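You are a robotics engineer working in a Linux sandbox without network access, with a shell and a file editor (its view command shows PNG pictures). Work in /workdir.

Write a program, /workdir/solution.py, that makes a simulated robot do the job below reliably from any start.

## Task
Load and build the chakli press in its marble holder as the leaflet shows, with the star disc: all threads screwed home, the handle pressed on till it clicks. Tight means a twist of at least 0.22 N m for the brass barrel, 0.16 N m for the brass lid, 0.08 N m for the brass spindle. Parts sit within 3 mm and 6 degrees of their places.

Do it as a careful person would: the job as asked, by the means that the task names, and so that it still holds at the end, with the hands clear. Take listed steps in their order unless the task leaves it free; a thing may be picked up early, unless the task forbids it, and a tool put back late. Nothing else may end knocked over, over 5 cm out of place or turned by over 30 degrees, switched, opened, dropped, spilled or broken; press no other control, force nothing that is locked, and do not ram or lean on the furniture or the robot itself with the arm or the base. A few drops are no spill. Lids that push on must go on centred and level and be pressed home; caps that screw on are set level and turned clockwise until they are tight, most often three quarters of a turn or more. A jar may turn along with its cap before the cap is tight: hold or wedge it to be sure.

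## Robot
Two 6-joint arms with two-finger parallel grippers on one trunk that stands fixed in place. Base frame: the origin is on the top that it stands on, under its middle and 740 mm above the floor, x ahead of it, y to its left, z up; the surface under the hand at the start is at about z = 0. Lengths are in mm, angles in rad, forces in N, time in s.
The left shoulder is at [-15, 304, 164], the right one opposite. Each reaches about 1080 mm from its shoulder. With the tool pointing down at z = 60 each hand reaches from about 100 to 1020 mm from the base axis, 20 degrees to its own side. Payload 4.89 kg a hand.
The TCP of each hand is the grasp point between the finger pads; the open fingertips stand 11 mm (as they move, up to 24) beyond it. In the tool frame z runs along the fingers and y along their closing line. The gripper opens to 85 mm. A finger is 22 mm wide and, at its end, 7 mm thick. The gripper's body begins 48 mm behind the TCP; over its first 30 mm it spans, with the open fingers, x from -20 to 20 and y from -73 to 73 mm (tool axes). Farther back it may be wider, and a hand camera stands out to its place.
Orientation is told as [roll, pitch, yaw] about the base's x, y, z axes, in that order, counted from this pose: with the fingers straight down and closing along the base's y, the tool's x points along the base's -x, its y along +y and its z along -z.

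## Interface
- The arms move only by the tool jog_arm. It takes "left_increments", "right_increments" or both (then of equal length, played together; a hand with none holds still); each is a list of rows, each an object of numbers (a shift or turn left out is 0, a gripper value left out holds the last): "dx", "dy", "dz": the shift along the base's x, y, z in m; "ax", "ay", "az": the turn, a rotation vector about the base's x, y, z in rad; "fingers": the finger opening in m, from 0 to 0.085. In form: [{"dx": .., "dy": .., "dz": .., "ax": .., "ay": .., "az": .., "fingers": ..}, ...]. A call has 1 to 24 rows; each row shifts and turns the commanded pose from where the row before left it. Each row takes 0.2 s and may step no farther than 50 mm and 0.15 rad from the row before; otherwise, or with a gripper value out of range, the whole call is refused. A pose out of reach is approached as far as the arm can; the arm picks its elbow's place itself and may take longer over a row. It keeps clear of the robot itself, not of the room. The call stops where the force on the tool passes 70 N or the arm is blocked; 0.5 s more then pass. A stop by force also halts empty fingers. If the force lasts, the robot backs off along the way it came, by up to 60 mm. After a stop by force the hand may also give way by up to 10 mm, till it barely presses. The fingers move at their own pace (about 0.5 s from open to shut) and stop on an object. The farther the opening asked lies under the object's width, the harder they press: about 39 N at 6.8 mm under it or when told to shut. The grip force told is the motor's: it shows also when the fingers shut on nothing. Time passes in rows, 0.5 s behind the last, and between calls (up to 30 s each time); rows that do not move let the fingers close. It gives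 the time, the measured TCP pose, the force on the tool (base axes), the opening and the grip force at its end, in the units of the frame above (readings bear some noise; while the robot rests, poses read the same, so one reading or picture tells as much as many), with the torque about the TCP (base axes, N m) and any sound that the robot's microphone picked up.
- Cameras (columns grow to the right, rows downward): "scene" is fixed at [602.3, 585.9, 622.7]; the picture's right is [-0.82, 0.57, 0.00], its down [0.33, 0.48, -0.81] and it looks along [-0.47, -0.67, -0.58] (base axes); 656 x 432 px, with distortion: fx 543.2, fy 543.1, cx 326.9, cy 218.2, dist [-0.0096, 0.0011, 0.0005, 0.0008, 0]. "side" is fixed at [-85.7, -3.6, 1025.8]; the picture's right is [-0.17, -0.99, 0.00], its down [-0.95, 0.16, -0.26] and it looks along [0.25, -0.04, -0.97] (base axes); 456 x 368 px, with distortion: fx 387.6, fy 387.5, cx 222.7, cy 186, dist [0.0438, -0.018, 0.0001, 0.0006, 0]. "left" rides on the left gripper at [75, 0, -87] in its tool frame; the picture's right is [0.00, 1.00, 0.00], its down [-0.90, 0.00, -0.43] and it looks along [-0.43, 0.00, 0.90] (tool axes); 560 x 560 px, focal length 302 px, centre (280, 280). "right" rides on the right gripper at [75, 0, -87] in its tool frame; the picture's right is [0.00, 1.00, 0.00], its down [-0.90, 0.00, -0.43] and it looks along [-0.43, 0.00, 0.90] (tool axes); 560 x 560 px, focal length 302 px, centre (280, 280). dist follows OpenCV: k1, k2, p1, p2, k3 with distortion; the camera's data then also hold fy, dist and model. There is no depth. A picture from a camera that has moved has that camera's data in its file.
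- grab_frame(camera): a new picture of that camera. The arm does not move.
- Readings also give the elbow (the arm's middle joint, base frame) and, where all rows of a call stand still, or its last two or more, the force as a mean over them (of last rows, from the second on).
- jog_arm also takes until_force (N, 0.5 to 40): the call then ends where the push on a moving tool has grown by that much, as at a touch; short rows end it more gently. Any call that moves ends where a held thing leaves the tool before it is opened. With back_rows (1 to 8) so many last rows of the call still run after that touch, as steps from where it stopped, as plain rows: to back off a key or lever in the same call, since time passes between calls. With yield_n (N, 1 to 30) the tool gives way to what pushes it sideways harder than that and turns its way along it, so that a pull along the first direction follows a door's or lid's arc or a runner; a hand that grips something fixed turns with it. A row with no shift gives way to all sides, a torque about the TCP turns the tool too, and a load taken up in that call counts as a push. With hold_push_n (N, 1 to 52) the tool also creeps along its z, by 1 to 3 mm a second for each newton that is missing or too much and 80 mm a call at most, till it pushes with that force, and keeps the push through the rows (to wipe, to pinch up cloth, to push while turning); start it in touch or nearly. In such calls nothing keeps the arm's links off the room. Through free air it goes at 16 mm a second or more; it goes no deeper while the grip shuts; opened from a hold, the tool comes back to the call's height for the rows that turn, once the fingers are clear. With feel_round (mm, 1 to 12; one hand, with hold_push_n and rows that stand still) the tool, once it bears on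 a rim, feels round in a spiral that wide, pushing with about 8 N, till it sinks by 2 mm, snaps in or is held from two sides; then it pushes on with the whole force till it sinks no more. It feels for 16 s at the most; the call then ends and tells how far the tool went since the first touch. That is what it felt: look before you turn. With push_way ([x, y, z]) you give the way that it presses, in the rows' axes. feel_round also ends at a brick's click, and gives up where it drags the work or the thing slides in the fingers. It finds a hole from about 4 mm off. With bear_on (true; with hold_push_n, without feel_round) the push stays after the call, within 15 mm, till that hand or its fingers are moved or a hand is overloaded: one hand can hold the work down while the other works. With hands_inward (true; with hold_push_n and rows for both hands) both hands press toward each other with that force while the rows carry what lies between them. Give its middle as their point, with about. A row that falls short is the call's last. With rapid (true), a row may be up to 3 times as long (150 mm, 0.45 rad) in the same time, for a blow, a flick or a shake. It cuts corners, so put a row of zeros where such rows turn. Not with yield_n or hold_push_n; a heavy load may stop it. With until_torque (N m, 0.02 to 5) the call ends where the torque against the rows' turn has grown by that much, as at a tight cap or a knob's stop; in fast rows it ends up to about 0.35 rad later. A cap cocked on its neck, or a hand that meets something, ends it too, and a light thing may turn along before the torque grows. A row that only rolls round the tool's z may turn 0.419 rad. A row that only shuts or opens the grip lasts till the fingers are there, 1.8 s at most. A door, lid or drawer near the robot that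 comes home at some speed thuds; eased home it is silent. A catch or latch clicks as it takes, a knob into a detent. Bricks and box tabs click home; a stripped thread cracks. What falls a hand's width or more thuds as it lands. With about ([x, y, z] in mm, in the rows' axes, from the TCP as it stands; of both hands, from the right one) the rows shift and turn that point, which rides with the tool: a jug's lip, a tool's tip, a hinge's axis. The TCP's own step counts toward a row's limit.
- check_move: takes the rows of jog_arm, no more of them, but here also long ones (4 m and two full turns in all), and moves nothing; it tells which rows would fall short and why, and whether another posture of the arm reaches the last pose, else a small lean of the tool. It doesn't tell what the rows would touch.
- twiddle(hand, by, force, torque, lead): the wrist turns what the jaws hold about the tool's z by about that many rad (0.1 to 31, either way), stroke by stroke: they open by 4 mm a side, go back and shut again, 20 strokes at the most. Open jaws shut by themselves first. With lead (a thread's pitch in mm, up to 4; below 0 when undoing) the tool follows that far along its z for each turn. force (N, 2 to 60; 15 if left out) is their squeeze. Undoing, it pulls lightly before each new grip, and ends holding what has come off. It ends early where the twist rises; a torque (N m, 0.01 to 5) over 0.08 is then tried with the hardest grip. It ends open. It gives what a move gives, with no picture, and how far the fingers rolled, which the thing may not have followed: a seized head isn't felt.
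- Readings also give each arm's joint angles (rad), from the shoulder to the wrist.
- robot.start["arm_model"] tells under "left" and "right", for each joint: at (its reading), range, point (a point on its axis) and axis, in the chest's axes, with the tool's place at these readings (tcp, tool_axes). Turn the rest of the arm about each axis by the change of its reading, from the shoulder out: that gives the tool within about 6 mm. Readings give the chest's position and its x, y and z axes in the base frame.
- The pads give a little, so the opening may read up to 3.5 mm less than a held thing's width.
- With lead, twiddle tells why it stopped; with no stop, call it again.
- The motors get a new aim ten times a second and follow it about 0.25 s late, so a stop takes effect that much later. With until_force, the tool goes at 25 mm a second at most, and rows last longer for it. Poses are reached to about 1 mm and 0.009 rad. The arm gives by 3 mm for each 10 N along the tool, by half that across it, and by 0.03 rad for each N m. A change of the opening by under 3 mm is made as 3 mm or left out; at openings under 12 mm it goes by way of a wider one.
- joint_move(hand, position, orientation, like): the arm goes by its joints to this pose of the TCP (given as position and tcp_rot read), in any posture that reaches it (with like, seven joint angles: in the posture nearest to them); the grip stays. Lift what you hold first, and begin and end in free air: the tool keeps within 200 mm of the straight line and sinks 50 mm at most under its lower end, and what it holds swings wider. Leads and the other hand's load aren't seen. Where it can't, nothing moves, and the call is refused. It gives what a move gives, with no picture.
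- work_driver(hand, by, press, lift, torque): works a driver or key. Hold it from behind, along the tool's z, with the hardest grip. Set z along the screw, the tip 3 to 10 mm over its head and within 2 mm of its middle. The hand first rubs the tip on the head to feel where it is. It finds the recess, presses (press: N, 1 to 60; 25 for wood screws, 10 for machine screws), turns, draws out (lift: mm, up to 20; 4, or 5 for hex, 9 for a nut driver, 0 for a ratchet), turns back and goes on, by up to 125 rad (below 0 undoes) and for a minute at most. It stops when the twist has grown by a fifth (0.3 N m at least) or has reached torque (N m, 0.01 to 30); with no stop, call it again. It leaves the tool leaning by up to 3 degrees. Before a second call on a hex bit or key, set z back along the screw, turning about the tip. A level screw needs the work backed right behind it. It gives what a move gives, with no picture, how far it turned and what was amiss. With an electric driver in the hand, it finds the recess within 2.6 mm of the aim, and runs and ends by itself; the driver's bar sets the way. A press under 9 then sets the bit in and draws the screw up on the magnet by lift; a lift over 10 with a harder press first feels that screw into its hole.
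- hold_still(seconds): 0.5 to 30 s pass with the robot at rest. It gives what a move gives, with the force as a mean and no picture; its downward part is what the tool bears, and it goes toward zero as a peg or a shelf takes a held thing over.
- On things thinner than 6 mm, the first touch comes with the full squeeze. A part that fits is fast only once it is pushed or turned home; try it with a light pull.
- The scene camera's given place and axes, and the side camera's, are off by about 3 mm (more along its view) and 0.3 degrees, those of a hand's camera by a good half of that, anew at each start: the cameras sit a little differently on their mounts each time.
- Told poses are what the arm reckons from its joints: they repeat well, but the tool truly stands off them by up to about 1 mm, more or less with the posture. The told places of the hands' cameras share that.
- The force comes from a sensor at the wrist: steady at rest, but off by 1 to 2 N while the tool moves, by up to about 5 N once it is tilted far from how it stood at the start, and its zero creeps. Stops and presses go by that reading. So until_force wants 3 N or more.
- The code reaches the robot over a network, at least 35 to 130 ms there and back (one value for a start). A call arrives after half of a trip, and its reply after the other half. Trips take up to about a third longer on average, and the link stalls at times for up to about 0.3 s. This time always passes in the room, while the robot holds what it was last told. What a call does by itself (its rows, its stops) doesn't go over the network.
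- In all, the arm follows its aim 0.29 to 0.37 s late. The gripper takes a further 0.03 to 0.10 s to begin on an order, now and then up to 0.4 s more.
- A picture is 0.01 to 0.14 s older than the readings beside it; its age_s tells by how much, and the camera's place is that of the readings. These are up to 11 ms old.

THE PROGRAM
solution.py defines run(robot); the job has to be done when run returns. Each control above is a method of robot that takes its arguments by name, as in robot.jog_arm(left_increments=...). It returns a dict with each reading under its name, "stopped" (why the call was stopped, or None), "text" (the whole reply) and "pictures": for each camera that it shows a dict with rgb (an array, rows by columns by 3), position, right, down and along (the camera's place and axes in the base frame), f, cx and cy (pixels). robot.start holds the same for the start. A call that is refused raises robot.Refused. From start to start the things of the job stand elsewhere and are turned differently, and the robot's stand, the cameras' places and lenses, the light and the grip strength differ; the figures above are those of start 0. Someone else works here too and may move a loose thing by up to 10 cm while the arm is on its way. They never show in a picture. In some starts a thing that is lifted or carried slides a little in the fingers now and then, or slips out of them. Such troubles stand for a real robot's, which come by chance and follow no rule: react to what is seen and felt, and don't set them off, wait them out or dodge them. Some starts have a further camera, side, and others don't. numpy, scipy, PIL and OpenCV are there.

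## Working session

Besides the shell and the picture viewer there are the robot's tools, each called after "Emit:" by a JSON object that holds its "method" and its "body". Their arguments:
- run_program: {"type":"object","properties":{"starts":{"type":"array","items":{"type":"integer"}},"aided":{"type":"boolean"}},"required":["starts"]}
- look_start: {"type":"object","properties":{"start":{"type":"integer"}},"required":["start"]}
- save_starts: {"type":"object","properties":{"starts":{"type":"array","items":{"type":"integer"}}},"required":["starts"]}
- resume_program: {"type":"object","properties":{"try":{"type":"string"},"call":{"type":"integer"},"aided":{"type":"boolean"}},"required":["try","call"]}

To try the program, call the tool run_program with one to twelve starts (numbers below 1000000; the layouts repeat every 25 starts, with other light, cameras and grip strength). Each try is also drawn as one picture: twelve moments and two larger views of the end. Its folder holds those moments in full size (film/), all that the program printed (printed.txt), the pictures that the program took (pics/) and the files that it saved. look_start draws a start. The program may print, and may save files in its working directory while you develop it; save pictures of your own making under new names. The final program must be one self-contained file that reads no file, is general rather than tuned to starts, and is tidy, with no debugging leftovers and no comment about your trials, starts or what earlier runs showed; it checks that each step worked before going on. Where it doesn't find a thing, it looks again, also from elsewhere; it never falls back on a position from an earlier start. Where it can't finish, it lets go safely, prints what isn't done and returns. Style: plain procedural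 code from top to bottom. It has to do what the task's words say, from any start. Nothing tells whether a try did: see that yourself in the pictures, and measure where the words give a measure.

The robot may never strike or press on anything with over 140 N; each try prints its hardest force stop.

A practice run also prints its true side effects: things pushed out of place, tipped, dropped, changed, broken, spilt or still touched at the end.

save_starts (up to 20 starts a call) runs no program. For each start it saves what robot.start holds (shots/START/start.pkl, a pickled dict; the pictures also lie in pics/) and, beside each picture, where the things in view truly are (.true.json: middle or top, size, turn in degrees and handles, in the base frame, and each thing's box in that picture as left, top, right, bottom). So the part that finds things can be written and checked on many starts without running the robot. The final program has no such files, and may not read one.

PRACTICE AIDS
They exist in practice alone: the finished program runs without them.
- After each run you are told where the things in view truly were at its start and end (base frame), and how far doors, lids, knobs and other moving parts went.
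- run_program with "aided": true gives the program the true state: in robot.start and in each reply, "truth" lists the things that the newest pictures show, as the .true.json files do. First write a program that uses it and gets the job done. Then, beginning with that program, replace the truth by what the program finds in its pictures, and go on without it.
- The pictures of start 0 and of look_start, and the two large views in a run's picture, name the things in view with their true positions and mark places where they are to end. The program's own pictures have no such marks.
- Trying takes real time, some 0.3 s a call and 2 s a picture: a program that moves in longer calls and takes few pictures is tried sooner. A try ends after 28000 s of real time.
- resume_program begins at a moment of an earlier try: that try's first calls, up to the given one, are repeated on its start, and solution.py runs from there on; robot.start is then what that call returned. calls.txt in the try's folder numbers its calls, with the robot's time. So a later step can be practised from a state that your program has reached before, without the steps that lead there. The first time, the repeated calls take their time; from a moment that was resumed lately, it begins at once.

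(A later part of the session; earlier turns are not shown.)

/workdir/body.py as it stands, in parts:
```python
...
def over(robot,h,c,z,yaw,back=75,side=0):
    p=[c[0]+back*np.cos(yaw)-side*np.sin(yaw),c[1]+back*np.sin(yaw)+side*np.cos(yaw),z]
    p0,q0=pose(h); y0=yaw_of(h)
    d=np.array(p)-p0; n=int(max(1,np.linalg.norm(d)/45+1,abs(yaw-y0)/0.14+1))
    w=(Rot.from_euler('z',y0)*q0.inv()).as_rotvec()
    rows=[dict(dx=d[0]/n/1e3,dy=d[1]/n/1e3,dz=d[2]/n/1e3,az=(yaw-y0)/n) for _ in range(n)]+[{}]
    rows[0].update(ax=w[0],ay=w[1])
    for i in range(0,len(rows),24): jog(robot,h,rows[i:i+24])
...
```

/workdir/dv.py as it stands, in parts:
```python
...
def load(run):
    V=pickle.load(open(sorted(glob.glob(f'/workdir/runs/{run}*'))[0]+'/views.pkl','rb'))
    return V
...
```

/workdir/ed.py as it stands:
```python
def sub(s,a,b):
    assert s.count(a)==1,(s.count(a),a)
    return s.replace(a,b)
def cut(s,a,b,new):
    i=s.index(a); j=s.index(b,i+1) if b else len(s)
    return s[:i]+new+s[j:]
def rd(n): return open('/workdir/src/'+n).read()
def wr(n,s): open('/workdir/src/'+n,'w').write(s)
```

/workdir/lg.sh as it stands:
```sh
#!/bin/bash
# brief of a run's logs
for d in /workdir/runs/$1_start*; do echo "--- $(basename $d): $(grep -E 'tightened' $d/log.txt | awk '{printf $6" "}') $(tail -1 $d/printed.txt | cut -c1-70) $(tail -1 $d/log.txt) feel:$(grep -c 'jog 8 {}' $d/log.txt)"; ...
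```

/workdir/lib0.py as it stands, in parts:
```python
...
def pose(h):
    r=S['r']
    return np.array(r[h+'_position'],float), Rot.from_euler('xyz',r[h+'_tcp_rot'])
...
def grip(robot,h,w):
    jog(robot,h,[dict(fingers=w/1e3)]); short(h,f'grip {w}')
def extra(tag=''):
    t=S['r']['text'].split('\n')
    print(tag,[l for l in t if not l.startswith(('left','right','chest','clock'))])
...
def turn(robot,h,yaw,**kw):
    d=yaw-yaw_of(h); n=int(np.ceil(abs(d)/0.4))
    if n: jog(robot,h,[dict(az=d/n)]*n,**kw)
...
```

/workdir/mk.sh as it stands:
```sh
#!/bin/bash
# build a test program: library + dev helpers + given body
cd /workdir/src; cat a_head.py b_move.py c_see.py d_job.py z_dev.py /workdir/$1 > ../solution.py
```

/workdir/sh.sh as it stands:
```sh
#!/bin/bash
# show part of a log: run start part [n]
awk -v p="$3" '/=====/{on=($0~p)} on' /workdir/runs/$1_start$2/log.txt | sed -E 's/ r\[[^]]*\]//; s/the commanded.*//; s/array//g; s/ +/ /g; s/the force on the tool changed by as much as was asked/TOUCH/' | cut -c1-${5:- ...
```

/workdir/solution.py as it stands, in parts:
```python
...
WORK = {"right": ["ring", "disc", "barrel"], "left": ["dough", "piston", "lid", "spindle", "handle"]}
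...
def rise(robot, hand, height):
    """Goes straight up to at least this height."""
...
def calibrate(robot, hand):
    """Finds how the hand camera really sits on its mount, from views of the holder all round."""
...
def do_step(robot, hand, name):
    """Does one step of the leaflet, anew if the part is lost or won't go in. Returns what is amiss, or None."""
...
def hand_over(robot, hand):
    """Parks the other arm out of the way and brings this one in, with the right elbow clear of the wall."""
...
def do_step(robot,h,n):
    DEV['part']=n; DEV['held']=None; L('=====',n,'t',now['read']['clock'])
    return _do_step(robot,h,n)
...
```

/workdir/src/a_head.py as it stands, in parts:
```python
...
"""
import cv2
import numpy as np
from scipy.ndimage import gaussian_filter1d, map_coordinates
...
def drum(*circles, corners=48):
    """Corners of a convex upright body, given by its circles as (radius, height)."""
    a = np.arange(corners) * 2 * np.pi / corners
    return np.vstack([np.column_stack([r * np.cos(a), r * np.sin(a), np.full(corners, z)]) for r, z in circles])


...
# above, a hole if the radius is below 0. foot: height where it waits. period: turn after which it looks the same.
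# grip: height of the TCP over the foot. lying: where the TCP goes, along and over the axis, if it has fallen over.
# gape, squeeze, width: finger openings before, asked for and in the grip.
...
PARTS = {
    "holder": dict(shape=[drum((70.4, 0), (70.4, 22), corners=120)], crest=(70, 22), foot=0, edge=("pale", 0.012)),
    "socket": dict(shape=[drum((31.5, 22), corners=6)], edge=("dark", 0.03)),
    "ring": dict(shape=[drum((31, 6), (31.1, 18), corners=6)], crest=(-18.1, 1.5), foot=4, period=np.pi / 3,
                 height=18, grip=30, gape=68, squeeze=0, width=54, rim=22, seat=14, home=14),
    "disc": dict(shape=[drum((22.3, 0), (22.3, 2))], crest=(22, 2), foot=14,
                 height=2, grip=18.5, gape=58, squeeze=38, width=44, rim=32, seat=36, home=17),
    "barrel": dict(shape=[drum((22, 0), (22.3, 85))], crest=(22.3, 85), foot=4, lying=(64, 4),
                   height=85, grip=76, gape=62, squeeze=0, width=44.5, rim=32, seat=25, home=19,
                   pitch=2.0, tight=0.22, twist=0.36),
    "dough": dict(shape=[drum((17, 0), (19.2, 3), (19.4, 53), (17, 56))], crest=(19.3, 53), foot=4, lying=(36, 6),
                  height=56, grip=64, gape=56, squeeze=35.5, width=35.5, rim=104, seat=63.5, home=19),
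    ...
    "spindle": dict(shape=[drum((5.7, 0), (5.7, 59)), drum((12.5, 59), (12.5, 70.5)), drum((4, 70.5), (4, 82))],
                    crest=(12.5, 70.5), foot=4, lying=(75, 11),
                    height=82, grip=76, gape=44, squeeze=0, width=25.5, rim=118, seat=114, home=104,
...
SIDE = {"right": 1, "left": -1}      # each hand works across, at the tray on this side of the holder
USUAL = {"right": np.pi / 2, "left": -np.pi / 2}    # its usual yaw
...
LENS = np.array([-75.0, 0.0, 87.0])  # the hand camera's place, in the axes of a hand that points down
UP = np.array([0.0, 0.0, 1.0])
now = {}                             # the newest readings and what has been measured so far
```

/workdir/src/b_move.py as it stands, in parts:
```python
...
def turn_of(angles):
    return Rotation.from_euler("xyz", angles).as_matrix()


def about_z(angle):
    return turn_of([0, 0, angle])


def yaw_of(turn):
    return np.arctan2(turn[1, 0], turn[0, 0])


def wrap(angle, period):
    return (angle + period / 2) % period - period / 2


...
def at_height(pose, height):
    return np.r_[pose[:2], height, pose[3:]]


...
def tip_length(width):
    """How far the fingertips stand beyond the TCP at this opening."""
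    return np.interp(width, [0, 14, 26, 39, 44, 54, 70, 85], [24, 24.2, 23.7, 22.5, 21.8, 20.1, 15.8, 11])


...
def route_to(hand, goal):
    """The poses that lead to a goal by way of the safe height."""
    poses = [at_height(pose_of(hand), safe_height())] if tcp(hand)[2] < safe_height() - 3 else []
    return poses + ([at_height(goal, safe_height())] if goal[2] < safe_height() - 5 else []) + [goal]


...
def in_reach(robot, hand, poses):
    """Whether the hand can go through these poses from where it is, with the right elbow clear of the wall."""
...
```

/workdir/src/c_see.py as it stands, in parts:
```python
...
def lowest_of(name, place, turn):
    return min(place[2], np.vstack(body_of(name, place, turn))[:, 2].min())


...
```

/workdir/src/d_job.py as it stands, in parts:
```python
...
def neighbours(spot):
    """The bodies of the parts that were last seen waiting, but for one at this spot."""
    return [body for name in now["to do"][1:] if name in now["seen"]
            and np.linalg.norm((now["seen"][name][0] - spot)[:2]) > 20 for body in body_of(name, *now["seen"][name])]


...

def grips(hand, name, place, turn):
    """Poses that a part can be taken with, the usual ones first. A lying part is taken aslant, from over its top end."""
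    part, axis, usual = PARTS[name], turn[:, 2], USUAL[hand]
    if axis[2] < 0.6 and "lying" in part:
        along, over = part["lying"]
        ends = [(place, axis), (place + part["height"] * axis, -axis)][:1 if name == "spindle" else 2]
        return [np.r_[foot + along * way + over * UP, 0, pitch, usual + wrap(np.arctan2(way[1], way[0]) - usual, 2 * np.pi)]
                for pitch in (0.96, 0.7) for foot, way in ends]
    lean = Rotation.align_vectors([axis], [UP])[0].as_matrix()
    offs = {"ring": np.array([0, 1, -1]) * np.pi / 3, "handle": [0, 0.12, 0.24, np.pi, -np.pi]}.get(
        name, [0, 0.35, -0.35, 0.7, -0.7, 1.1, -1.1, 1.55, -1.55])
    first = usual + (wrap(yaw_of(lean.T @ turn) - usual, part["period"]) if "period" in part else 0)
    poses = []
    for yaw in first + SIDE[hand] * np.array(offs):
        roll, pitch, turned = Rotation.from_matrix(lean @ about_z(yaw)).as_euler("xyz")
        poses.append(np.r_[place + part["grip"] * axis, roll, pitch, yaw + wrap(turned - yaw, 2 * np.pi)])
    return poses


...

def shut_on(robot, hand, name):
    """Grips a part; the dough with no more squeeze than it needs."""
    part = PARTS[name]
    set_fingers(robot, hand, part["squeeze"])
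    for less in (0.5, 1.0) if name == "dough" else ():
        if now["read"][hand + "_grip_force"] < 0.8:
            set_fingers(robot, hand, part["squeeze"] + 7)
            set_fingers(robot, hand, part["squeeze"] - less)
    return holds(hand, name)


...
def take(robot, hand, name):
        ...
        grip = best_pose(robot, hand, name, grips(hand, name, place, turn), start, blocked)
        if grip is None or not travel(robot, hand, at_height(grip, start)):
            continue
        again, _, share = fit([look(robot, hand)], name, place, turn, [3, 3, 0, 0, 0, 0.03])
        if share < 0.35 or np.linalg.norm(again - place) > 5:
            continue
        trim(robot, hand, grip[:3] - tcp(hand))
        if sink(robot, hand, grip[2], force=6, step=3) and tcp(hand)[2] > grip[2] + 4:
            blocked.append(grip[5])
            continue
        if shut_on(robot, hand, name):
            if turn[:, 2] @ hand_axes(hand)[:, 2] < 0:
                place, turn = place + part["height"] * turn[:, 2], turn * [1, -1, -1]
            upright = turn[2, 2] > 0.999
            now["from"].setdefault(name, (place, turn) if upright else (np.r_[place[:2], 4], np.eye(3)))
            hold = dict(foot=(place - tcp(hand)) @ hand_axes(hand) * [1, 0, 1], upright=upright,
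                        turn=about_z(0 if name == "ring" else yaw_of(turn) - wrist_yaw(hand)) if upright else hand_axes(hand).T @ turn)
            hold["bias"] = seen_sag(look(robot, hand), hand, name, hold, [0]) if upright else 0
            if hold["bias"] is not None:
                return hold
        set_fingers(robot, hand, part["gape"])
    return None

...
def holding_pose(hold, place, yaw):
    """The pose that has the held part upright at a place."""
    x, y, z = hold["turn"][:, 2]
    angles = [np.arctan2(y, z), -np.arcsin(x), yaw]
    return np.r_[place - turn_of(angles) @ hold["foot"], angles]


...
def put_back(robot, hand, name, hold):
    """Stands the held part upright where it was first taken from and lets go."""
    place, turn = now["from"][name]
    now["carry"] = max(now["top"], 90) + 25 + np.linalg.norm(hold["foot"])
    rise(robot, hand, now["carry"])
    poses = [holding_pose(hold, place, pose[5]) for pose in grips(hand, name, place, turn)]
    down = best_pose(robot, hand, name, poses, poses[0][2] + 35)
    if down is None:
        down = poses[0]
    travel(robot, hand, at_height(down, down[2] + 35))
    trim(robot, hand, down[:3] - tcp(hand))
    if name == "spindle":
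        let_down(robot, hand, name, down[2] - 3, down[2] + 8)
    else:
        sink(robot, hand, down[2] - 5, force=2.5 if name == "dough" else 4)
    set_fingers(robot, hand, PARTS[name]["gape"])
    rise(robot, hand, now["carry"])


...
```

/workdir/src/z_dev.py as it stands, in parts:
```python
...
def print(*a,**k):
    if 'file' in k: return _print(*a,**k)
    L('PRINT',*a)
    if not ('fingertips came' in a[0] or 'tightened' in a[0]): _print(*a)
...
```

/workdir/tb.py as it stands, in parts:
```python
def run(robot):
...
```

```bash
cd /workdir; ./lg.sh 034 6; ./sh.sh 034 50 barrel 60 230 | cut -c1-230
```

```text
--- 034_start41: 0.36 0.35 0.31  The press is loaded and built. [485] END t 702.2 feel:3
[38] jog 6 {'dz': 0.0177} p[182.5, 265.4, 108.5] w0.0 g23.5 the held thing left the tool; 
[242] jog 6 {'dz': 0.02} p[133.3, -172.0, 115.5] w0.0 g26.1 the held thing left the tool; 
--- 034_start42: 0.46 0.44 0.22  The press is loaded and built. [439] END t 690.5 feel:2
[221] follow_slide True NOTE slide piston foot0 [ 0.35 0. -37.4 ] foot [ 0.35 0. -40.15] TRUE (([ 0.88, -0.26, -39.3 ]), 1) p[169.2, -68.2, 161.3] w15.7 g36.2
--- 034_start43: 0.39 0.30 0.24  The press is loaded and built. [450] END t 694.6 feel:4
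--- 034_start44: 0.37 0.33 0.22  The press is loaded and built. [523] END t 758.3 feel:3
[71] jog 6 {'dz': 0.017} p[135.4, 224.6, 98.8] w38.0 g0.1 the held thing left the tool; 
[429] !!MOVED wooden handle [101.0, -226.0, 13.0] -94.0 -> [158.0, -238.0, 13.0] -101.0 0 [4.0, 22.0]
[450] jog 10 {'dz': 0.0202} p[159.0, -237.1, 136.3] w0.0 g30.5 the held thing left the tool; 
[472] jog 10 {'dz': 0.0202} p[143.2, -234.7, 152.5] w0.0 g30.5 the held thing left the tool; 
--- 034_start45: 0.42 0.33 0.45  The press is loaded and built. [447] END t 662.0 feel:2
--- 034_start46: 0.37 0.41 0.17  The press is loaded and built. [500] END t 733.1 feel:3
[50] set_in False foot [150.61 -4.31 18.3 ] axis [151.56 -4.38] [151.56 -4.38]
[54] follow_slide True NOTE slide ring foot0 [ 0.22 0. -30.5 ] foot [ 0.22 0. -34.68] TRUE (([ 0.55, -0.43, -35.1 ]), 0) p[151.7, 71.4, 140.1] w53.9 g37.0
[56] follow_slide True NOTE slide ring foot0 [ 0.22 0. -30.5 ] foot [ 0.22 0. -34.68] TRUE (([ 1.3 , 0.67, -34.79]), 1) p[151.1, -5.3, 139.8] w53.9 g36.9
[430] jog 10 {'dz': 0.0202} p[56.8, -214.7, 146.8] w0.0 g29.6 the held thing left the tool; 
--- 034_start47: 0.42 0.29 0.17  The press is loaded and built. [444] END t 689.8 feel:3
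[118] !!MOVED brass ring [147.0, 27.0, 25.0] -107.0 -> [147.0, 27.0, 23.0] -107.0 0 [14.0, 32.0]
[118] !!MOVED star disc [148.0, 27.0, 20.0] -90.0 -> [148.0, 27.0, 18.0] -90.0 0 [17.0, 19.0]
--- 034_start48: 0.42 0.30 0.27  The press is loaded and built. [490] END t 708.1 feel:3
[72] jog 6 {'dz': 0.0171} p[69.9, 226.4, 134.2] w38.4 g0.0 the held thing left the tool; 
[239] jog 6 {'dz': 0.02} p[141.0, -184.6, 149.9] w0.0 g29.5 the held thing left the tool; 
[303] follow_slide True NOTE slide lid foot0 [ 0.2 -0. -22.8] foot [ 0.2 -0. -26.97] TRUE (([ -0.07, -0.3 , -27.1 ]), 1) p[150.3, -62.1, 147.1] w52.4 g36.5
[305] follow_slide True NOTE slide lid foot0 [ 0.2 -0. -22.8] foot [ 0.2 -0. -26.97] TRUE (([ -0.07, 0.53, -26.7 ]), 1) p[150.5, 13.9, 150.7] w52.4 g37.2
--- 034_start49: 0.38 0.38 0.17  The press is loaded and built. [441] END t 676.7 feel:0
--- 034_start50:  Stopped at the barrel: it could not be found or gripped. Not done: bar [203] END t 268.9 feel:1
[75] follow_slide True NOTE slide disc foot0 [ -0.54 -0. -17.9 ] foot [ -0.54 -0. -17.9 ] TRUE (([ -1.54, -0.57, -15.19]), 8) p[180.5, 78.5, 135.2] w43.7 g26.1
[77] follow_slide True NOTE slide disc foot0 [ -0.54 -0. -17.9 ] foot [ -0.54 -0. -17.9 ] TRUE (([ -1.54, 0.07, -15.3 ]), 7) p[180.0, 3.5, 135.3] w43.7 g26.2
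[106] jog 5 {'dx': -0.0054, 'dy': -0.0101, 'dz': 0.0, 'az': -0.0003} p[180.9, 77.8, 134.9] w0.0 g30.8 the held thing left the tool; 
[106] move FAILED [180.64 77.72 135. 0. 0. 1.57] p[180.9, 77.8, 134.9] w0.0 g30.8
[107] follow_slide False NOTE slide barrel foot0 [ -0.26 -0. -76.4 ] foot [ -0.26 -0. -76.4 ] TRUE (([ 5.94, 59.44, -155.13]), 90) p[180.9, 77.8, 134.9] w0.0 g30.8
[201] take barrel None p[141.9, 90.3, 42.7] w62.8 g0.4 TRUE (([ -2.49, -1.6 , -71.75]), 90)
--- 034_start51: 0.42 0.40 0.22  The press is loaded and built. [432] END t 668.5 feel:1
--- 034_start52: 0.38 0.39 0.18  The press is loaded and built. [437] END t 677.0 feel:1
[85] ===== barrel t 120.4
[90] sightings barrel [(0.89, [237.7, 183.0, 5.0], 0), (0.88, [237.8, 183.0, 4.9], 0)] TRUE ([239.0, 182.0, 47.0], -90.0, 0, [4.0, 89.0])
[95] sightings barrel [(1.0, [237.7, 183.2, 4.6], 0)] TRUE ([239.0, 182.0, 47.0], -90.0, 0, [4.0, 89.0])
[95] find_part barrel [237.7, 183.1, 46.5] yaw 0.0 TRUE ([239.0, 182.0, 47.0], -90.0, 0, [4.0, 89.0])
[101] sink False to 80.0 p[236.9, 183.4, 80.1] F[0.0, 0.3, 1.0] T[-0.07, -0.01, 0.0] w62.3 g0.0
[103] take barrel (([ -0.26, -0. , -76.4 ]), -1.574) p[237.2, 183.4, 80.4] F[0.3, 0.4, 0.7] T[-0.08, 0.0, 0.0] w44.9 g43.0 TRUE (([ -1.4, -0.8, -75.9]), 0)
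[106] jog 5 {'dx': -0.0054, 'dy': -0.0101, 'dz': 0.0, 'az': -0.0003} p[180.9, 77.8, 134.9] F[-0.1, 0.4, 0.1] T[-0.08, -0.02, -0.02] w0.0 g30.8 the held thing left the tool; 
[106] move FAILED [180.64 77.72 135. 0. 0. 1.57] p[180.9, 77.8, 134.9] F[-0.1, 0.4, 0.1] T[-0.08, -0.02, -0.02] w0.0 g30.8
[107] sightings holder [(0.9, [180.5, 2.6, -1.1], 0)] TRUE ([182.0, 2.0, 11.0], -83.0, 0, [0.0, 22.0])
[107] follow_slide False NOTE slide barrel foot0 [ -0.26 -0. -76.4 ] foot [ -0.26 -0. -76.4 ] TRUE (([ 5.94, 59.44, -155.13]), 90) p[180.9, 77.8, 134.9] F[-0.1, 0.4, 0.1] T[-0.08, -0.02, -0.02] w0.0 g30.8
[111] sightings barrel [(0.99, [162.0, 94.2, 25.4], 1), (0.69, [-62.6, 94.5, 26.3], 1)] TRUE ([122.0, 84.0, 22.0], -77.0, 90, [-4.0, 49.0])
[118] sightings barrel [(0.97, [79.1, 75.0, 24.2], 1), (0.53, [150.3, 90.8, 30.0], 1), (0.48, [92.8, 78.1, 26.1], 1)] TRUE ([122.0, 84.0, 22.0], -77.0, 90, [-4.0, 49.0])
[118] find_part barrel [120.5, 84.7, 22.8] yaw -101.2 axis [ 0.97 0.23 -0.02] tilt 91 TRUE ([122.0, 84.0, 22.0], -77.0, 90, [-4.0, 49.0])
[119] check: right hand would fall short: row 2, 3, 4, 5, 6, 7, 8, 9 (row 2: the arm would meet the robot's body; short by 5.0 mm and 0.122 rad; no clear posture reaches the
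[120] check: right hand would fall short: row 3, 4, 5, 6, 7, 8, 9 (row 3: the arm would meet the robot's body; short by 25.0 mm and 0.593 rad; no clear posture reaches the l
[121] best_pose [141.48 89.52 26.43 0. 0.7 0.23] clear [-39, 0, -10, 0]
[125] jog 16 {'dz': -0.0029} p[141.2, 89.1, 42.7] F[-0.3, 0.2, 1.7] T[-0.05, -0.19, 0.02] w62.8 g0.2 TOUCH; 
[125] sink True to 26.4 p[141.2, 89.1, 42.7] F[-0.3, 0.2, 1.7] T[-0.05, -0.19, 0.02] w62.8 g0.2
[130] sightings barrel [(0.99, [162.2, 93.8, 24.5], 1), (0.66, [-62.7, 95.2, 26.1], 1)] TRUE ([122.0, 84.0, 22.0], -77.0, 90, [-4.0, 49.0])
[137] sightings barrel [(0.96, [79.1, 74.9, 24.1], 1), (0.52, [150.7, 90.9, 30.0], 1), (0.48, [91.9, 77.8, 26.4], 1)] TRUE ([122.0, 84.0, 22.0], -77.0, 90, [-4.0, 49.0])
[137] find_part barrel [120.7, 84.7, 23.2] yaw -55.2 axis [-0.97 -0.22 -0.01] tilt 91 TRUE ([122.0, 84.0, 22.0], -77.0, 90, [-4.0, 49.0])
[138] check: right hand would fall short: row 2, 3, 4, 5, 6, 7, 8, 9 (row 2: the arm would meet the robot's body; short by 5.0 mm and 0.122 rad; no clear posture reaches the
[139] check: right hand would fall short: row 3, 4, 5, 6, 7, 8, 9 (row 3: the arm would meet the robot's body; short by 25.0 mm and 0.576 rad; no clear posture reaches the l
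[140] best_pose [141.71 89.45 27.44 0. 0.7 0.22] clear [0, -38, 0, -9]
[144] jog 16 {'dz': -0.0029} p[141.6, 90.2, 42.8] F[0.1, -0.4, 2.9] T[0.0, -0.26, 0.0] w62.8 g0.0 TOUCH; 
[144] sink True to 27.4 p[141.6, 90.2, 42.8] F[0.1, -0.4, 2.9] T[0.0, -0.26, 0.0] w62.8 g0.0
[149] sightings barrel [(0.99, [162.5, 93.2, 22.6], 1), (0.66, [-62.4, 95.7, 26.1], 1), (0.52, [-62.5, 113.3, 26.0], 1)] TRUE ([122.0, 84.0, 22.0], -77.0, 90, [-4.0, 49.0])
[156] sightings barrel [(0.96, [79.2, 75.0, 24.4], 1), (0.53, [90.3, 77.6, 25.0], 1), (0.48, [145.2, 89.7, 30.1], 1)] TRUE ([122.0, 84.0, 22.0], -77.0, 90, [-4.0, 49.0])
[156] find_part barrel [120.5, 84.6, 23.0] yaw -78.7 axis [ 0.97 0.23 -0.02] tilt 91 TRUE ([122.0, 84.0, 22.0], -77.0, 90, [-4.0, 49.0])
[157] check: right hand would fall short: row 2, 3, 4, 5, 6, 7, 8, 9 (row 2: the arm would meet the robot's body; short by 5.0 mm and 0.122 rad; no clear posture reaches the
[158] check: right hand would fall short: row 3, 4, 5, 6, 7, 8, 9 (row 3: the arm would meet the robot's body; short by 26.0 mm and 0.593 rad; no clear posture reaches the l
[159] best_pose [141.39 89.44 26.56 0. 0.7 0.23] clear [-39, 0, -10, 0]
[163] jog 16 {'dz': -0.0029} p[142.1, 90.5, 42.7] F[0.3, -0.7, 2.6] T[0.03, -0.22, -0.06] w62.8 g0.1 TOUCH; 
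[163] sink True to 26.6 p[142.1, 90.5, 42.7] F[0.3, -0.7, 2.6] T[0.03, -0.22, -0.06] w62.8 g0.1
[168] sightings barrel [(1.0, [162.1, 93.1, 22.8], 1), (0.68, [-62.7, 91.7, 26.0], 1), (0.64, [88.3, 76.8, 25.7], 1)] TRUE ([122.0, 84.0, 22.0], -77.0, 90, [-4.0, 49.0])
[175] sightings barrel [(0.97, [79.2, 75.0, 24.1], 1), (0.51, [148.6, 90.4, 29.8], 1), (0.49, [91.9, 77.9, 26.1], 1)] TRUE ([122.0, 84.0, 22.0], -77.0, 90, [-4.0, 49.0])
[175] find_part barrel [120.5, 84.7, 23.0] yaw 112.0 axis [ 0.97 0.23 -0.02] tilt 91 TRUE ([122.0, 84.0, 22.0], -77.0, 90, [-4.0, 49.0])
[176] check: right hand would fall short: row 2, 3, 4, 5, 6, 7, 8, 9 (row 2: the arm would meet the robot's body; short by 5.0 mm and 0.122 rad; no clear posture reaches the
[177] check: right hand would fall short: row 3, 4, 5, 6, 7, 8, 9 (row 3: the arm would meet the robot's body; short by 26.0 mm and 0.593 rad; no clear posture reaches the l
[178] best_pose [141.47 89.53 26.6 0. 0.7 0.23] clear [-39, 0, -10, 0]
[182] jog 16 {'dz': -0.0029} p[141.4, 90.4, 42.9] F[-0.2, -0.6, 3.2] T[0.0, -0.28, -0.02] w62.8 g0.7 TOUCH; 
[182] sink True to 26.6 p[141.4, 90.4, 42.9] F[-0.2, -0.6, 3.2] T[0.0, -0.28, -0.02] w62.8 g0.7
[187] sightings barrel [(1.0, [162.1, 93.7, 25.0], 1), (0.69, [-62.7, 97.7, 26.0], 1), (0.57, [-62.6, 108.4, 26.2], 1)] TRUE ([122.0, 84.0, 22.0], -77.0, 90, [-4.0, 49.0])
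[194] sightings barrel [(0.96, [79.0, 75.2, 24.1], 1), (0.52, [150.2, 91.1, 29.6], 1), (0.5, [90.7, 77.9, 25.5], 1)] TRUE ([122.0, 84.0, 22.0], -77.0, 90, [-4.0, 49.0])
[194] find_part barrel [120.4, 84.6, 22.5] yaw 107.1 axis [ 0.97 0.23 -0.02] tilt 91 TRUE ([122.0, 84.0, 22.0], -77.0, 90, [-4.0, 49.0])
[195] check: right hand would fall short: row 2, 3, 4, 5, 6, 7, 8, 9 (row 2: the arm would meet the robot's body; short by 5.0 mm and 0.122 rad; no clear posture reaches the
[196] check: right hand would fall short: row 3, 4, 5, 6, 7, 8, 9 (row 3: the arm would meet the robot's body; short by 25.0 mm and 0.576 rad; no clear posture reaches the l
[197] best_pose [141.35 89.48 26.12 0. 0.7 0.23] clear [-39, 0, -10, 0]
[201] jog 16 {'dz': -0.003} p[141.9, 90.3, 42.7] F[-0.2, -0.4, 2.7] T[-0.03, -0.24, 0.0] w62.8 g0.4 TOUCH; 
[201] sink True to 26.1 p[141.9, 90.3, 42.7] F[-0.2, -0.4, 2.7] T[-0.03, -0.24, 0.0] w62.8 g0.4
[201] take barrel None p[141.9, 90.3, 42.7] F[-0.2, -0.4, 2.7] T[-0.03, -0.24, 0.0] w62.8 g0.4 TRUE (([ -2.49, -1.6 , -71.75]), 90)
[203] PRINT Stopped at the barrel: it could not be found or gripped. Not done: barrel, dough, piston, lid, spindle, handle.
[203] END t 268.9
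```

View /workdir/runs/034_start50/film.png

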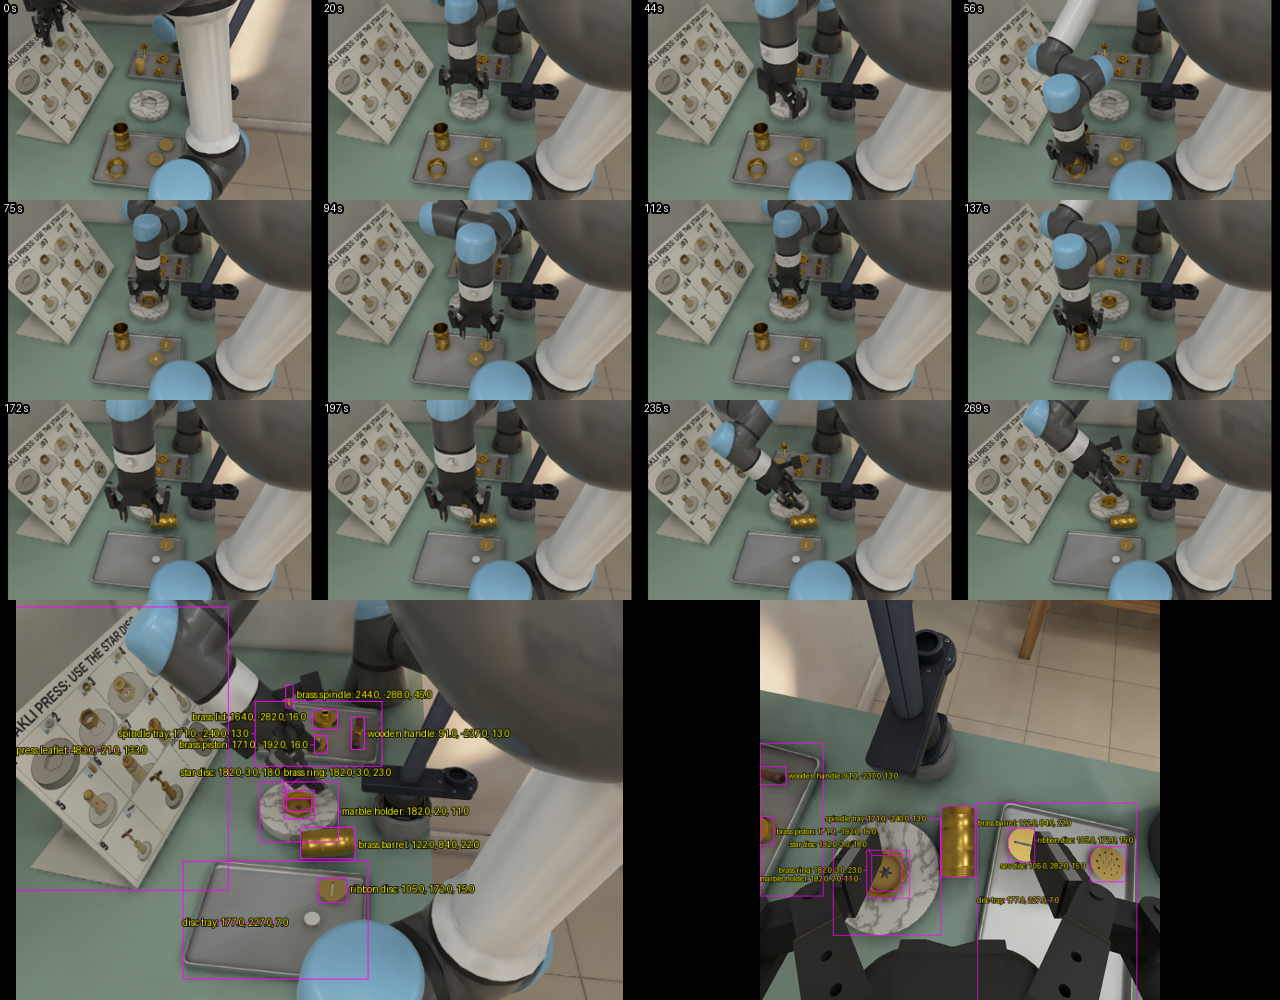

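```bash
cd /workdir && cat dv.py | head -40; python3 - <<'E'
import pickle,cv2,numpy as np
V=pickle.load(open('runs/034_start50/views.pkl','rb'))
ims=[]
for v in V:
    if 112<=v['call']<=124:
        im=cv2.imdecode(v['pic']['rgb'],1)[:,:,::-1]
        print(v['call'],v['tag'],v['pos'])
        ims.append(im)
out=np.hstack([cv2.resize(i[:420,60:500],None,fx=1.1,fy=1.1,interpolation=cv2.INTER_CUBIC) for i in ims[:4]])
cv2.imwrite('v/a.png',out)
E
```

```text
import pickle,glob,sys
import numpy as np,cv2,mont
exec(open('/workdir/src/a_head.py').read()+open('/workdir/src/b_move.py').read()+open('/workdir/src/c_see.py').read()+open('/workdir/src/d_job.py').read())
np.set_printoptions(precision=2,suppress=True,linewidth=220)
TN=dict(holder='marble holder',ring='brass ring',disc='star disc',barrel='brass barrel',dough='chilled dough log',piston='brass piston',lid='brass lid',spindle='brass spindle',handle='wooden handle')
def load(run):
    V=pickle.load(open(sorted(glob.glob(f'/workdir/runs/{run}*'))[0]+'/views.pkl','rb'))
    return V
class Fake:
    def grab_frame(s,camera): return {'pictures':{camera:s.p}}
def mk(v,fix=None):
    h=v['hand']; r=Fake(); r.p=dict(v['pic']); r.p['rgb']=cv2.imdecode(v['pic']['rgb'],1)
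    now.update(v['now'])
    now['read']={h+'_position':v['pos'],h+'_tcp_rot':v['rot'],h+'_width':v['width'],h+'_joint angles':[0]*7}
    now['fix']={h:v['fix'] if fix is None else fix}
    return look(r,h)
def true_pose(v,n):
    t=v['truth'][TN[n]]; return np.r_[t['centre'][:2],t['foot_top_z'][0]],about_z(np.radians(t['yaw']))
def crop(view,center,r=60,size=480,marks=(),shade=None):
    c=project(view,np.asarray(center,float)); k=size/(2*r)
    M=np.array([[k,0,size/2-k*c[0]],[0,k,size/2-k*c[1]]])
    im=np.ascontiguousarray(view['picture']['rgb'][:,:,::-1]) if shade is None else cv2.cvtColor(np.clip(view[shade]*300+50,0,255).astype('u1'),cv2.COLOR_GRAY2BGR)
    im=cv2.warpAffine(im,M,(size,size),flags=cv2.INTER_CUBIC)
    for pts,col in marks:
        for p in pts: cv2.circle(im,tuple(np.rint((M@np.r_[p,1])*16).astype(int)),16,col,-1,cv2.LINE_AA,4)
    return im
def show_fit(view,name,place,turn,r=60,size=480,shade=None):
    P,n,out,found=edges(view,name,place,turn,2); uv=project(view,P)
    return crop(view,place+turn@[0,0,PARTS[name].get('height',22)/2],r,size,[(uv[::2],(255,0,0)),((uv+n*out[:,None])[found][::2],(0,0,255))],shade)
114 close_views [121.4, 159.3, 135.5]
116 close_views [121.2, 98.9, 135.5]
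118 close_views [181.2, 99.2, 135.5]
124 take [141.3, 89.8, 73.5]
```

View /workdir/v/a.png

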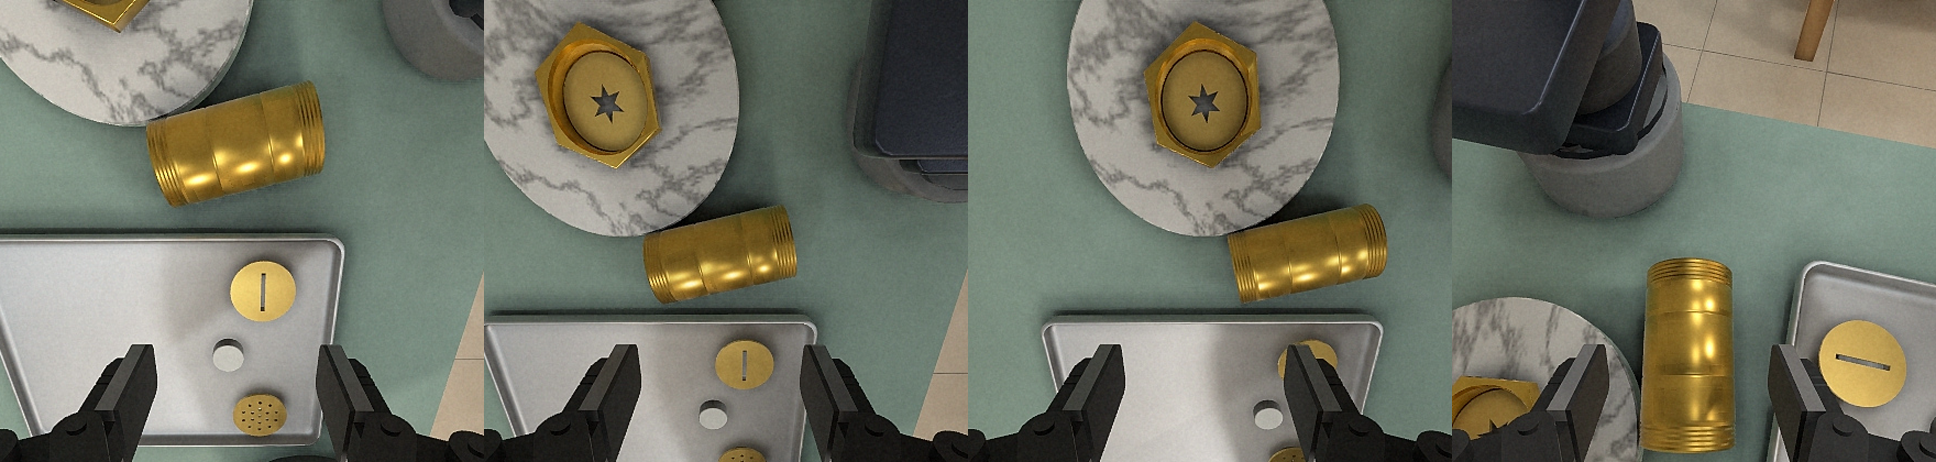

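```bash
cd /workdir && cp -r src src_bak3 && python3 - <<'E'
from ed import *
s=rd('a_head.py')
s=sub(s,"lying: where the TCP goes, along and over the axis, if it has fallen over.","lying: where along its axis it can be gripped if it has fallen over.")
s=sub(s,"lying=(64, 4)","lying=(56, 41, 26)")
s=sub(s,"lying=(36, 6)","lying=(31,)")
s=sub(s,"lying=(75, 11)","lying=(65,)")
wr('a_head.py',s)
s=rd('d_job.py')
s=cut(s,"def grips(","def shut_on(",'''def slanted_grips(hand, name, place, turn):
    """Poses that a lying part can be taken with: aslant, from over the end that is to be its top."""
    part, axis, poses = PARTS[name], turn[:, 2], []
    ends = [(place, axis), (place + part["height"] * axis, -axis)][:1 if name == "spindle" else 2]
    for pitch, along, (foot, way) in product((0.96, 0.7, -0.4), part["lying"], ends):
        yaw = np.arctan2(way[1], way[0]) + (np.pi if pitch < 0 else 0)
        angles = [0, pitch, USUAL[hand] + wrap(yaw - USUAL[hand], 2 * np.pi)]
        spot = foot + along * way + 12 * turn_of(angles)[:, 2]
        tips = tip_length(part["width"]) * np.cos(pitch) + 11 * abs(np.sin(pitch))
        if (part["height"] - along) * abs(np.sin(pitch)) < 37:
            poses.append(np.r_[spot[:2], max(spot[2], lowest_of(name, place, turn) + tips + 2.5), angles])
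    return poses


def grips(hand, name, place, turn):
    """Poses that a part can be taken with, the usual ones first."""
    part, axis, usual = PARTS[name], turn[:, 2], USUAL[hand]
    if axis[2] < 0.6 and "lying" in part:
        return slanted_grips(hand, name, place, turn)
    lean = Rotation.align_vectors([axis], [UP])[0].as_matrix()
    offs = {"ring": np.array([0, 1, -1]) * np.pi / 3, "handle": [0, 0.12, 0.24, np.pi, -np.pi]}.get(
        name, [0, 0.35, -0.35, 0.7, -0.7, 1.1, -1.1, 1.55, -1.55])
    first = usual + (wrap(yaw_of(lean.T @ turn) - usual, part["period"]) if "period" in part else 0)
    poses = []
    for yaw in first + SIDE[hand] * np.array(offs):
        roll, pitch, turned = Rotation.from_matrix(lean @ about_z(yaw)).as_euler("xyz")
        poses.append(np.r_[place + part["grip"] * axis, roll, pitch, yaw + wrap(turned - yaw, 2 * np.pi)])
    return poses


def clearance(name, pose):
    """How far the open gripper, at this pose, stays from the press, the other parts and the leaflet behind them."""
    press = drum(*product((40, 55, 70), (2, 12, 22)), *product([29], np.linspace(22, now["top"], 12))) + now["holder"]
    leaflet = [(290 + 0.72 * z, y, z) for y in range(-230, 231, 20) for z in range(0, 270, 15)]
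    x, y, z = ((np.vstack([press, leaflet] + neighbours(pose[:3])) - pose[:3]) @ turn_of(pose[3:])).T
    gape = PARTS[name]["gape"]
    beside = np.maximum(abs(x) - np.interp(z, [0, 25, 80], [11, 20, 45]), abs(y) - gape / 2 - np.interp(z, [-5, 28], [8, 32]))
    from_camera = np.max([abs(x - LENS[0]) - 35, abs(y) - 35, LENS[2] - 30 - z], axis=0)
    return np.minimum(np.maximum(beside, -z - tip_length(gape)), from_camera).min()


def best_pose(robot, hand, name, poses, start, blocked=()):
    """Of the poses that the hand can come down to from the start height, the first with room round it, or else
    the roomiest; poses like those that were found blocked come last. None if none is in reach."""
    def drawback(pose):
        alike = [abs(wrap(pose[5] - other[5], np.pi)) < 0.5 and np.linalg.norm((pose - other)[:3]) < 12 for other in blocked]
        return sum(alike), round(40 * abs(pose[3]) - min(clearance(name, pose), 8))
    return next((pose for pose in sorted(poses, key=drawback) if clearance(name, pose) > -15
                 and in_reach(robot, hand, route_to(hand, at_height(pose, start)) + [pose])), None)


''')
s=sub(s,"blocked.append(grip[5])","blocked.append(grip)")
s=sub(s,'''    poses = [holding_pose(hold, place, pose[5]) for pose in grips(hand, name, place, turn)]
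''','''    yaws = USUAL[hand] + SIDE[hand] * np.array([0, 0.5, -0.5, 1, -1, -1.6, -2.1, -2.6, -3.1, -3.6, 1.6, 2.1])
    poses = [holding_pose(hold, place, yaw) for yaw in yaws]
''')
s=sub(s,'''    place, turn = now["from"][name]
''','''    place = now["from"][name]
''')
s=sub(s,'''now["from"].setdefault(name, (place, turn) if upright else (np.r_[place[:2], 4], np.eye(3)))''','''now["from"].setdefault(name, place if upright else np.r_[place[:2], 4])''')
wr('d_job.py',s)
s=rd('a_head.py')
s=sub(s,'"""\nimport cv2','"""\nfrom itertools import product\n\nimport cv2')
wr('a_head.py',s)
E
sed -n 100,112p runs/034_start50/calls.txt | cut -c1-150
```

```text
100 133.4 s jog_arm
101 136.8 s jog_arm
102 138.6 s jog_arm
103 138.7 s grab_frame
104 140.3 s jog_arm
105 140.4 s check_move
106 142.0 s jog_arm
107 142.1 s grab_frame
108 143.6 s jog_arm
109 143.7 s check_move
110 146.0 s jog_arm
111 146.1 s grab_frame
112 147.1 s check_move
```

```bash
cd /workdir && cat > res.py <<'E'
"""res.py RUN_START CALL [extra.py]: builds a solution that goes on from that call with the state of that try"""
import sys,pickle,subprocess,base64
V=pickle.load(open(f'/workdir/runs/{sys.argv[1]}/views.pkl','rb')); call=int(sys.argv[2])
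v=[v for v in V if v['call']<=call][-1]; nxt=[v for v in V if v['call']>call][0]
state=dict(v['now']); state['carry']=None
for k in ('to do','top'): state[k]=nxt['now'][k]
state['from']={k:(p[0] if isinstance(p,tuple) else p) for k,p in state['from'].items()}
body=f'''
import base64
STATE=pickle.loads(base64.b64decode({base64.b64encode(pickle.dumps(state))!r}))
STOP_AFTER=None
def _run(robot):
    now.update(STATE); now['read']=robot.start; to_do=now['to do']
    hand="right" if to_do[0] in WORK["right"] else "left"
    while to_do:
        h="right" if to_do[0] in WORK["right"] else "left"
        if h!=hand: hand=h; hand_over(robot,h); calibrate(robot,h)
        amiss=do_step(robot,h,to_do[0]); print(to_do[0],amiss)
        if amiss or to_do.pop(0)==STOP_AFTER: break
    rise(robot,hand,max(now["top"],90)+105)
'''+(open(sys.argv[3]).read() if len(sys.argv)>3 else '')
open('/workdir/tb.py','w').write(body); subprocess.run(['/workdir/mk.sh','tb.py'])
E
echo 'STOP_AFTER="lid"' > x.py; python3 res.py 034_start50 107 x.py; python3 -m pyflakes solution.py
```

```text
python3.13: No module named pyflakes
```

Emit:
{"method": "resume_program", "body": {"try": "034_start50", "call": 107, "aided": true}}

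```text
start 50: the program ran to its end; ended at 481 s after 207 calls; force stops 0; side effects: press barrel is still touched; picture: runs/035_start50/film.png
truly, at the start (base frame, mm): marble holder middle [182.0, 2.0, 11.0], turned -83.0 degrees; brass ring middle [239.0, 269.0, 13.0], turned -90.0 degrees; star disc middle [130.0, 227.0, 15.0], turned -90.0 degrees; chilled dough log middle [248.0, -195.0, 32.0], turned -92.0 degrees; brass piston middle [171.0, -192.0, 16.0], turned -92.0 degrees; brass barrel middle [239.0, 182.0, 47.0], turned -90.0 degrees; brass lid middle [164.0, -282.0, 16.0], turned -92.0 degrees; brass spindle middle [244.0, -288.0, 45.0], turned -92.0 degrees; wooden handle middle [91.0, -237.0, 13.0], turned -92.0 degrees; press leaflet middle [483.0, -21.0, 133.0], turned -96.0 degrees; spindle tray middle [171.0, -240.0, 13.0], turned -92.0 degrees
truly, at the end (base frame, mm): marble holder middle [182.0, 2.0, 11.0], turned -83.0 degrees; brass ring middle [181.0, 2.0, 23.0], turned -83.0 degrees; star disc middle [181.0, 2.0, 18.0], turned -83.0 degrees; chilled dough log middle [248.0, -195.0, 32.0], turned -92.0 degrees; brass piston middle [171.0, -192.0, 16.0], turned -92.0 degrees; brass barrel middle [220.0, 204.0, 251.0], turned -169.0 degrees; brass lid middle [164.0, -282.0, 16.0], turned -92.0 degrees; brass spindle middle [244.0, -288.0, 45.0], turned -92.0 degrees; wooden handle middle [91.0, -237.0, 13.0], turned -92.0 degrees; disc tray middle [177.0, 227.0, 7.0], turned -90.0 degrees; ribbon disc middle [105.0, 172.0, 15.0], turned -90.0 degrees; sev disc middle [105.0, 282.0, 15.0], turned -90.0 degrees; press leaflet middle [483.0, -21.0, 133.0], turned -96.0 degrees; napkin middle [315.0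, 493.0, 20.0], its own corners [[324.0, 507.0, 1.0], [218.0, 437.0, 3.0], [215.0, 533.0, 8.0], [319.0, 468.0, 54.0]], 19% lying open
barrel it could not be found or gripped
```

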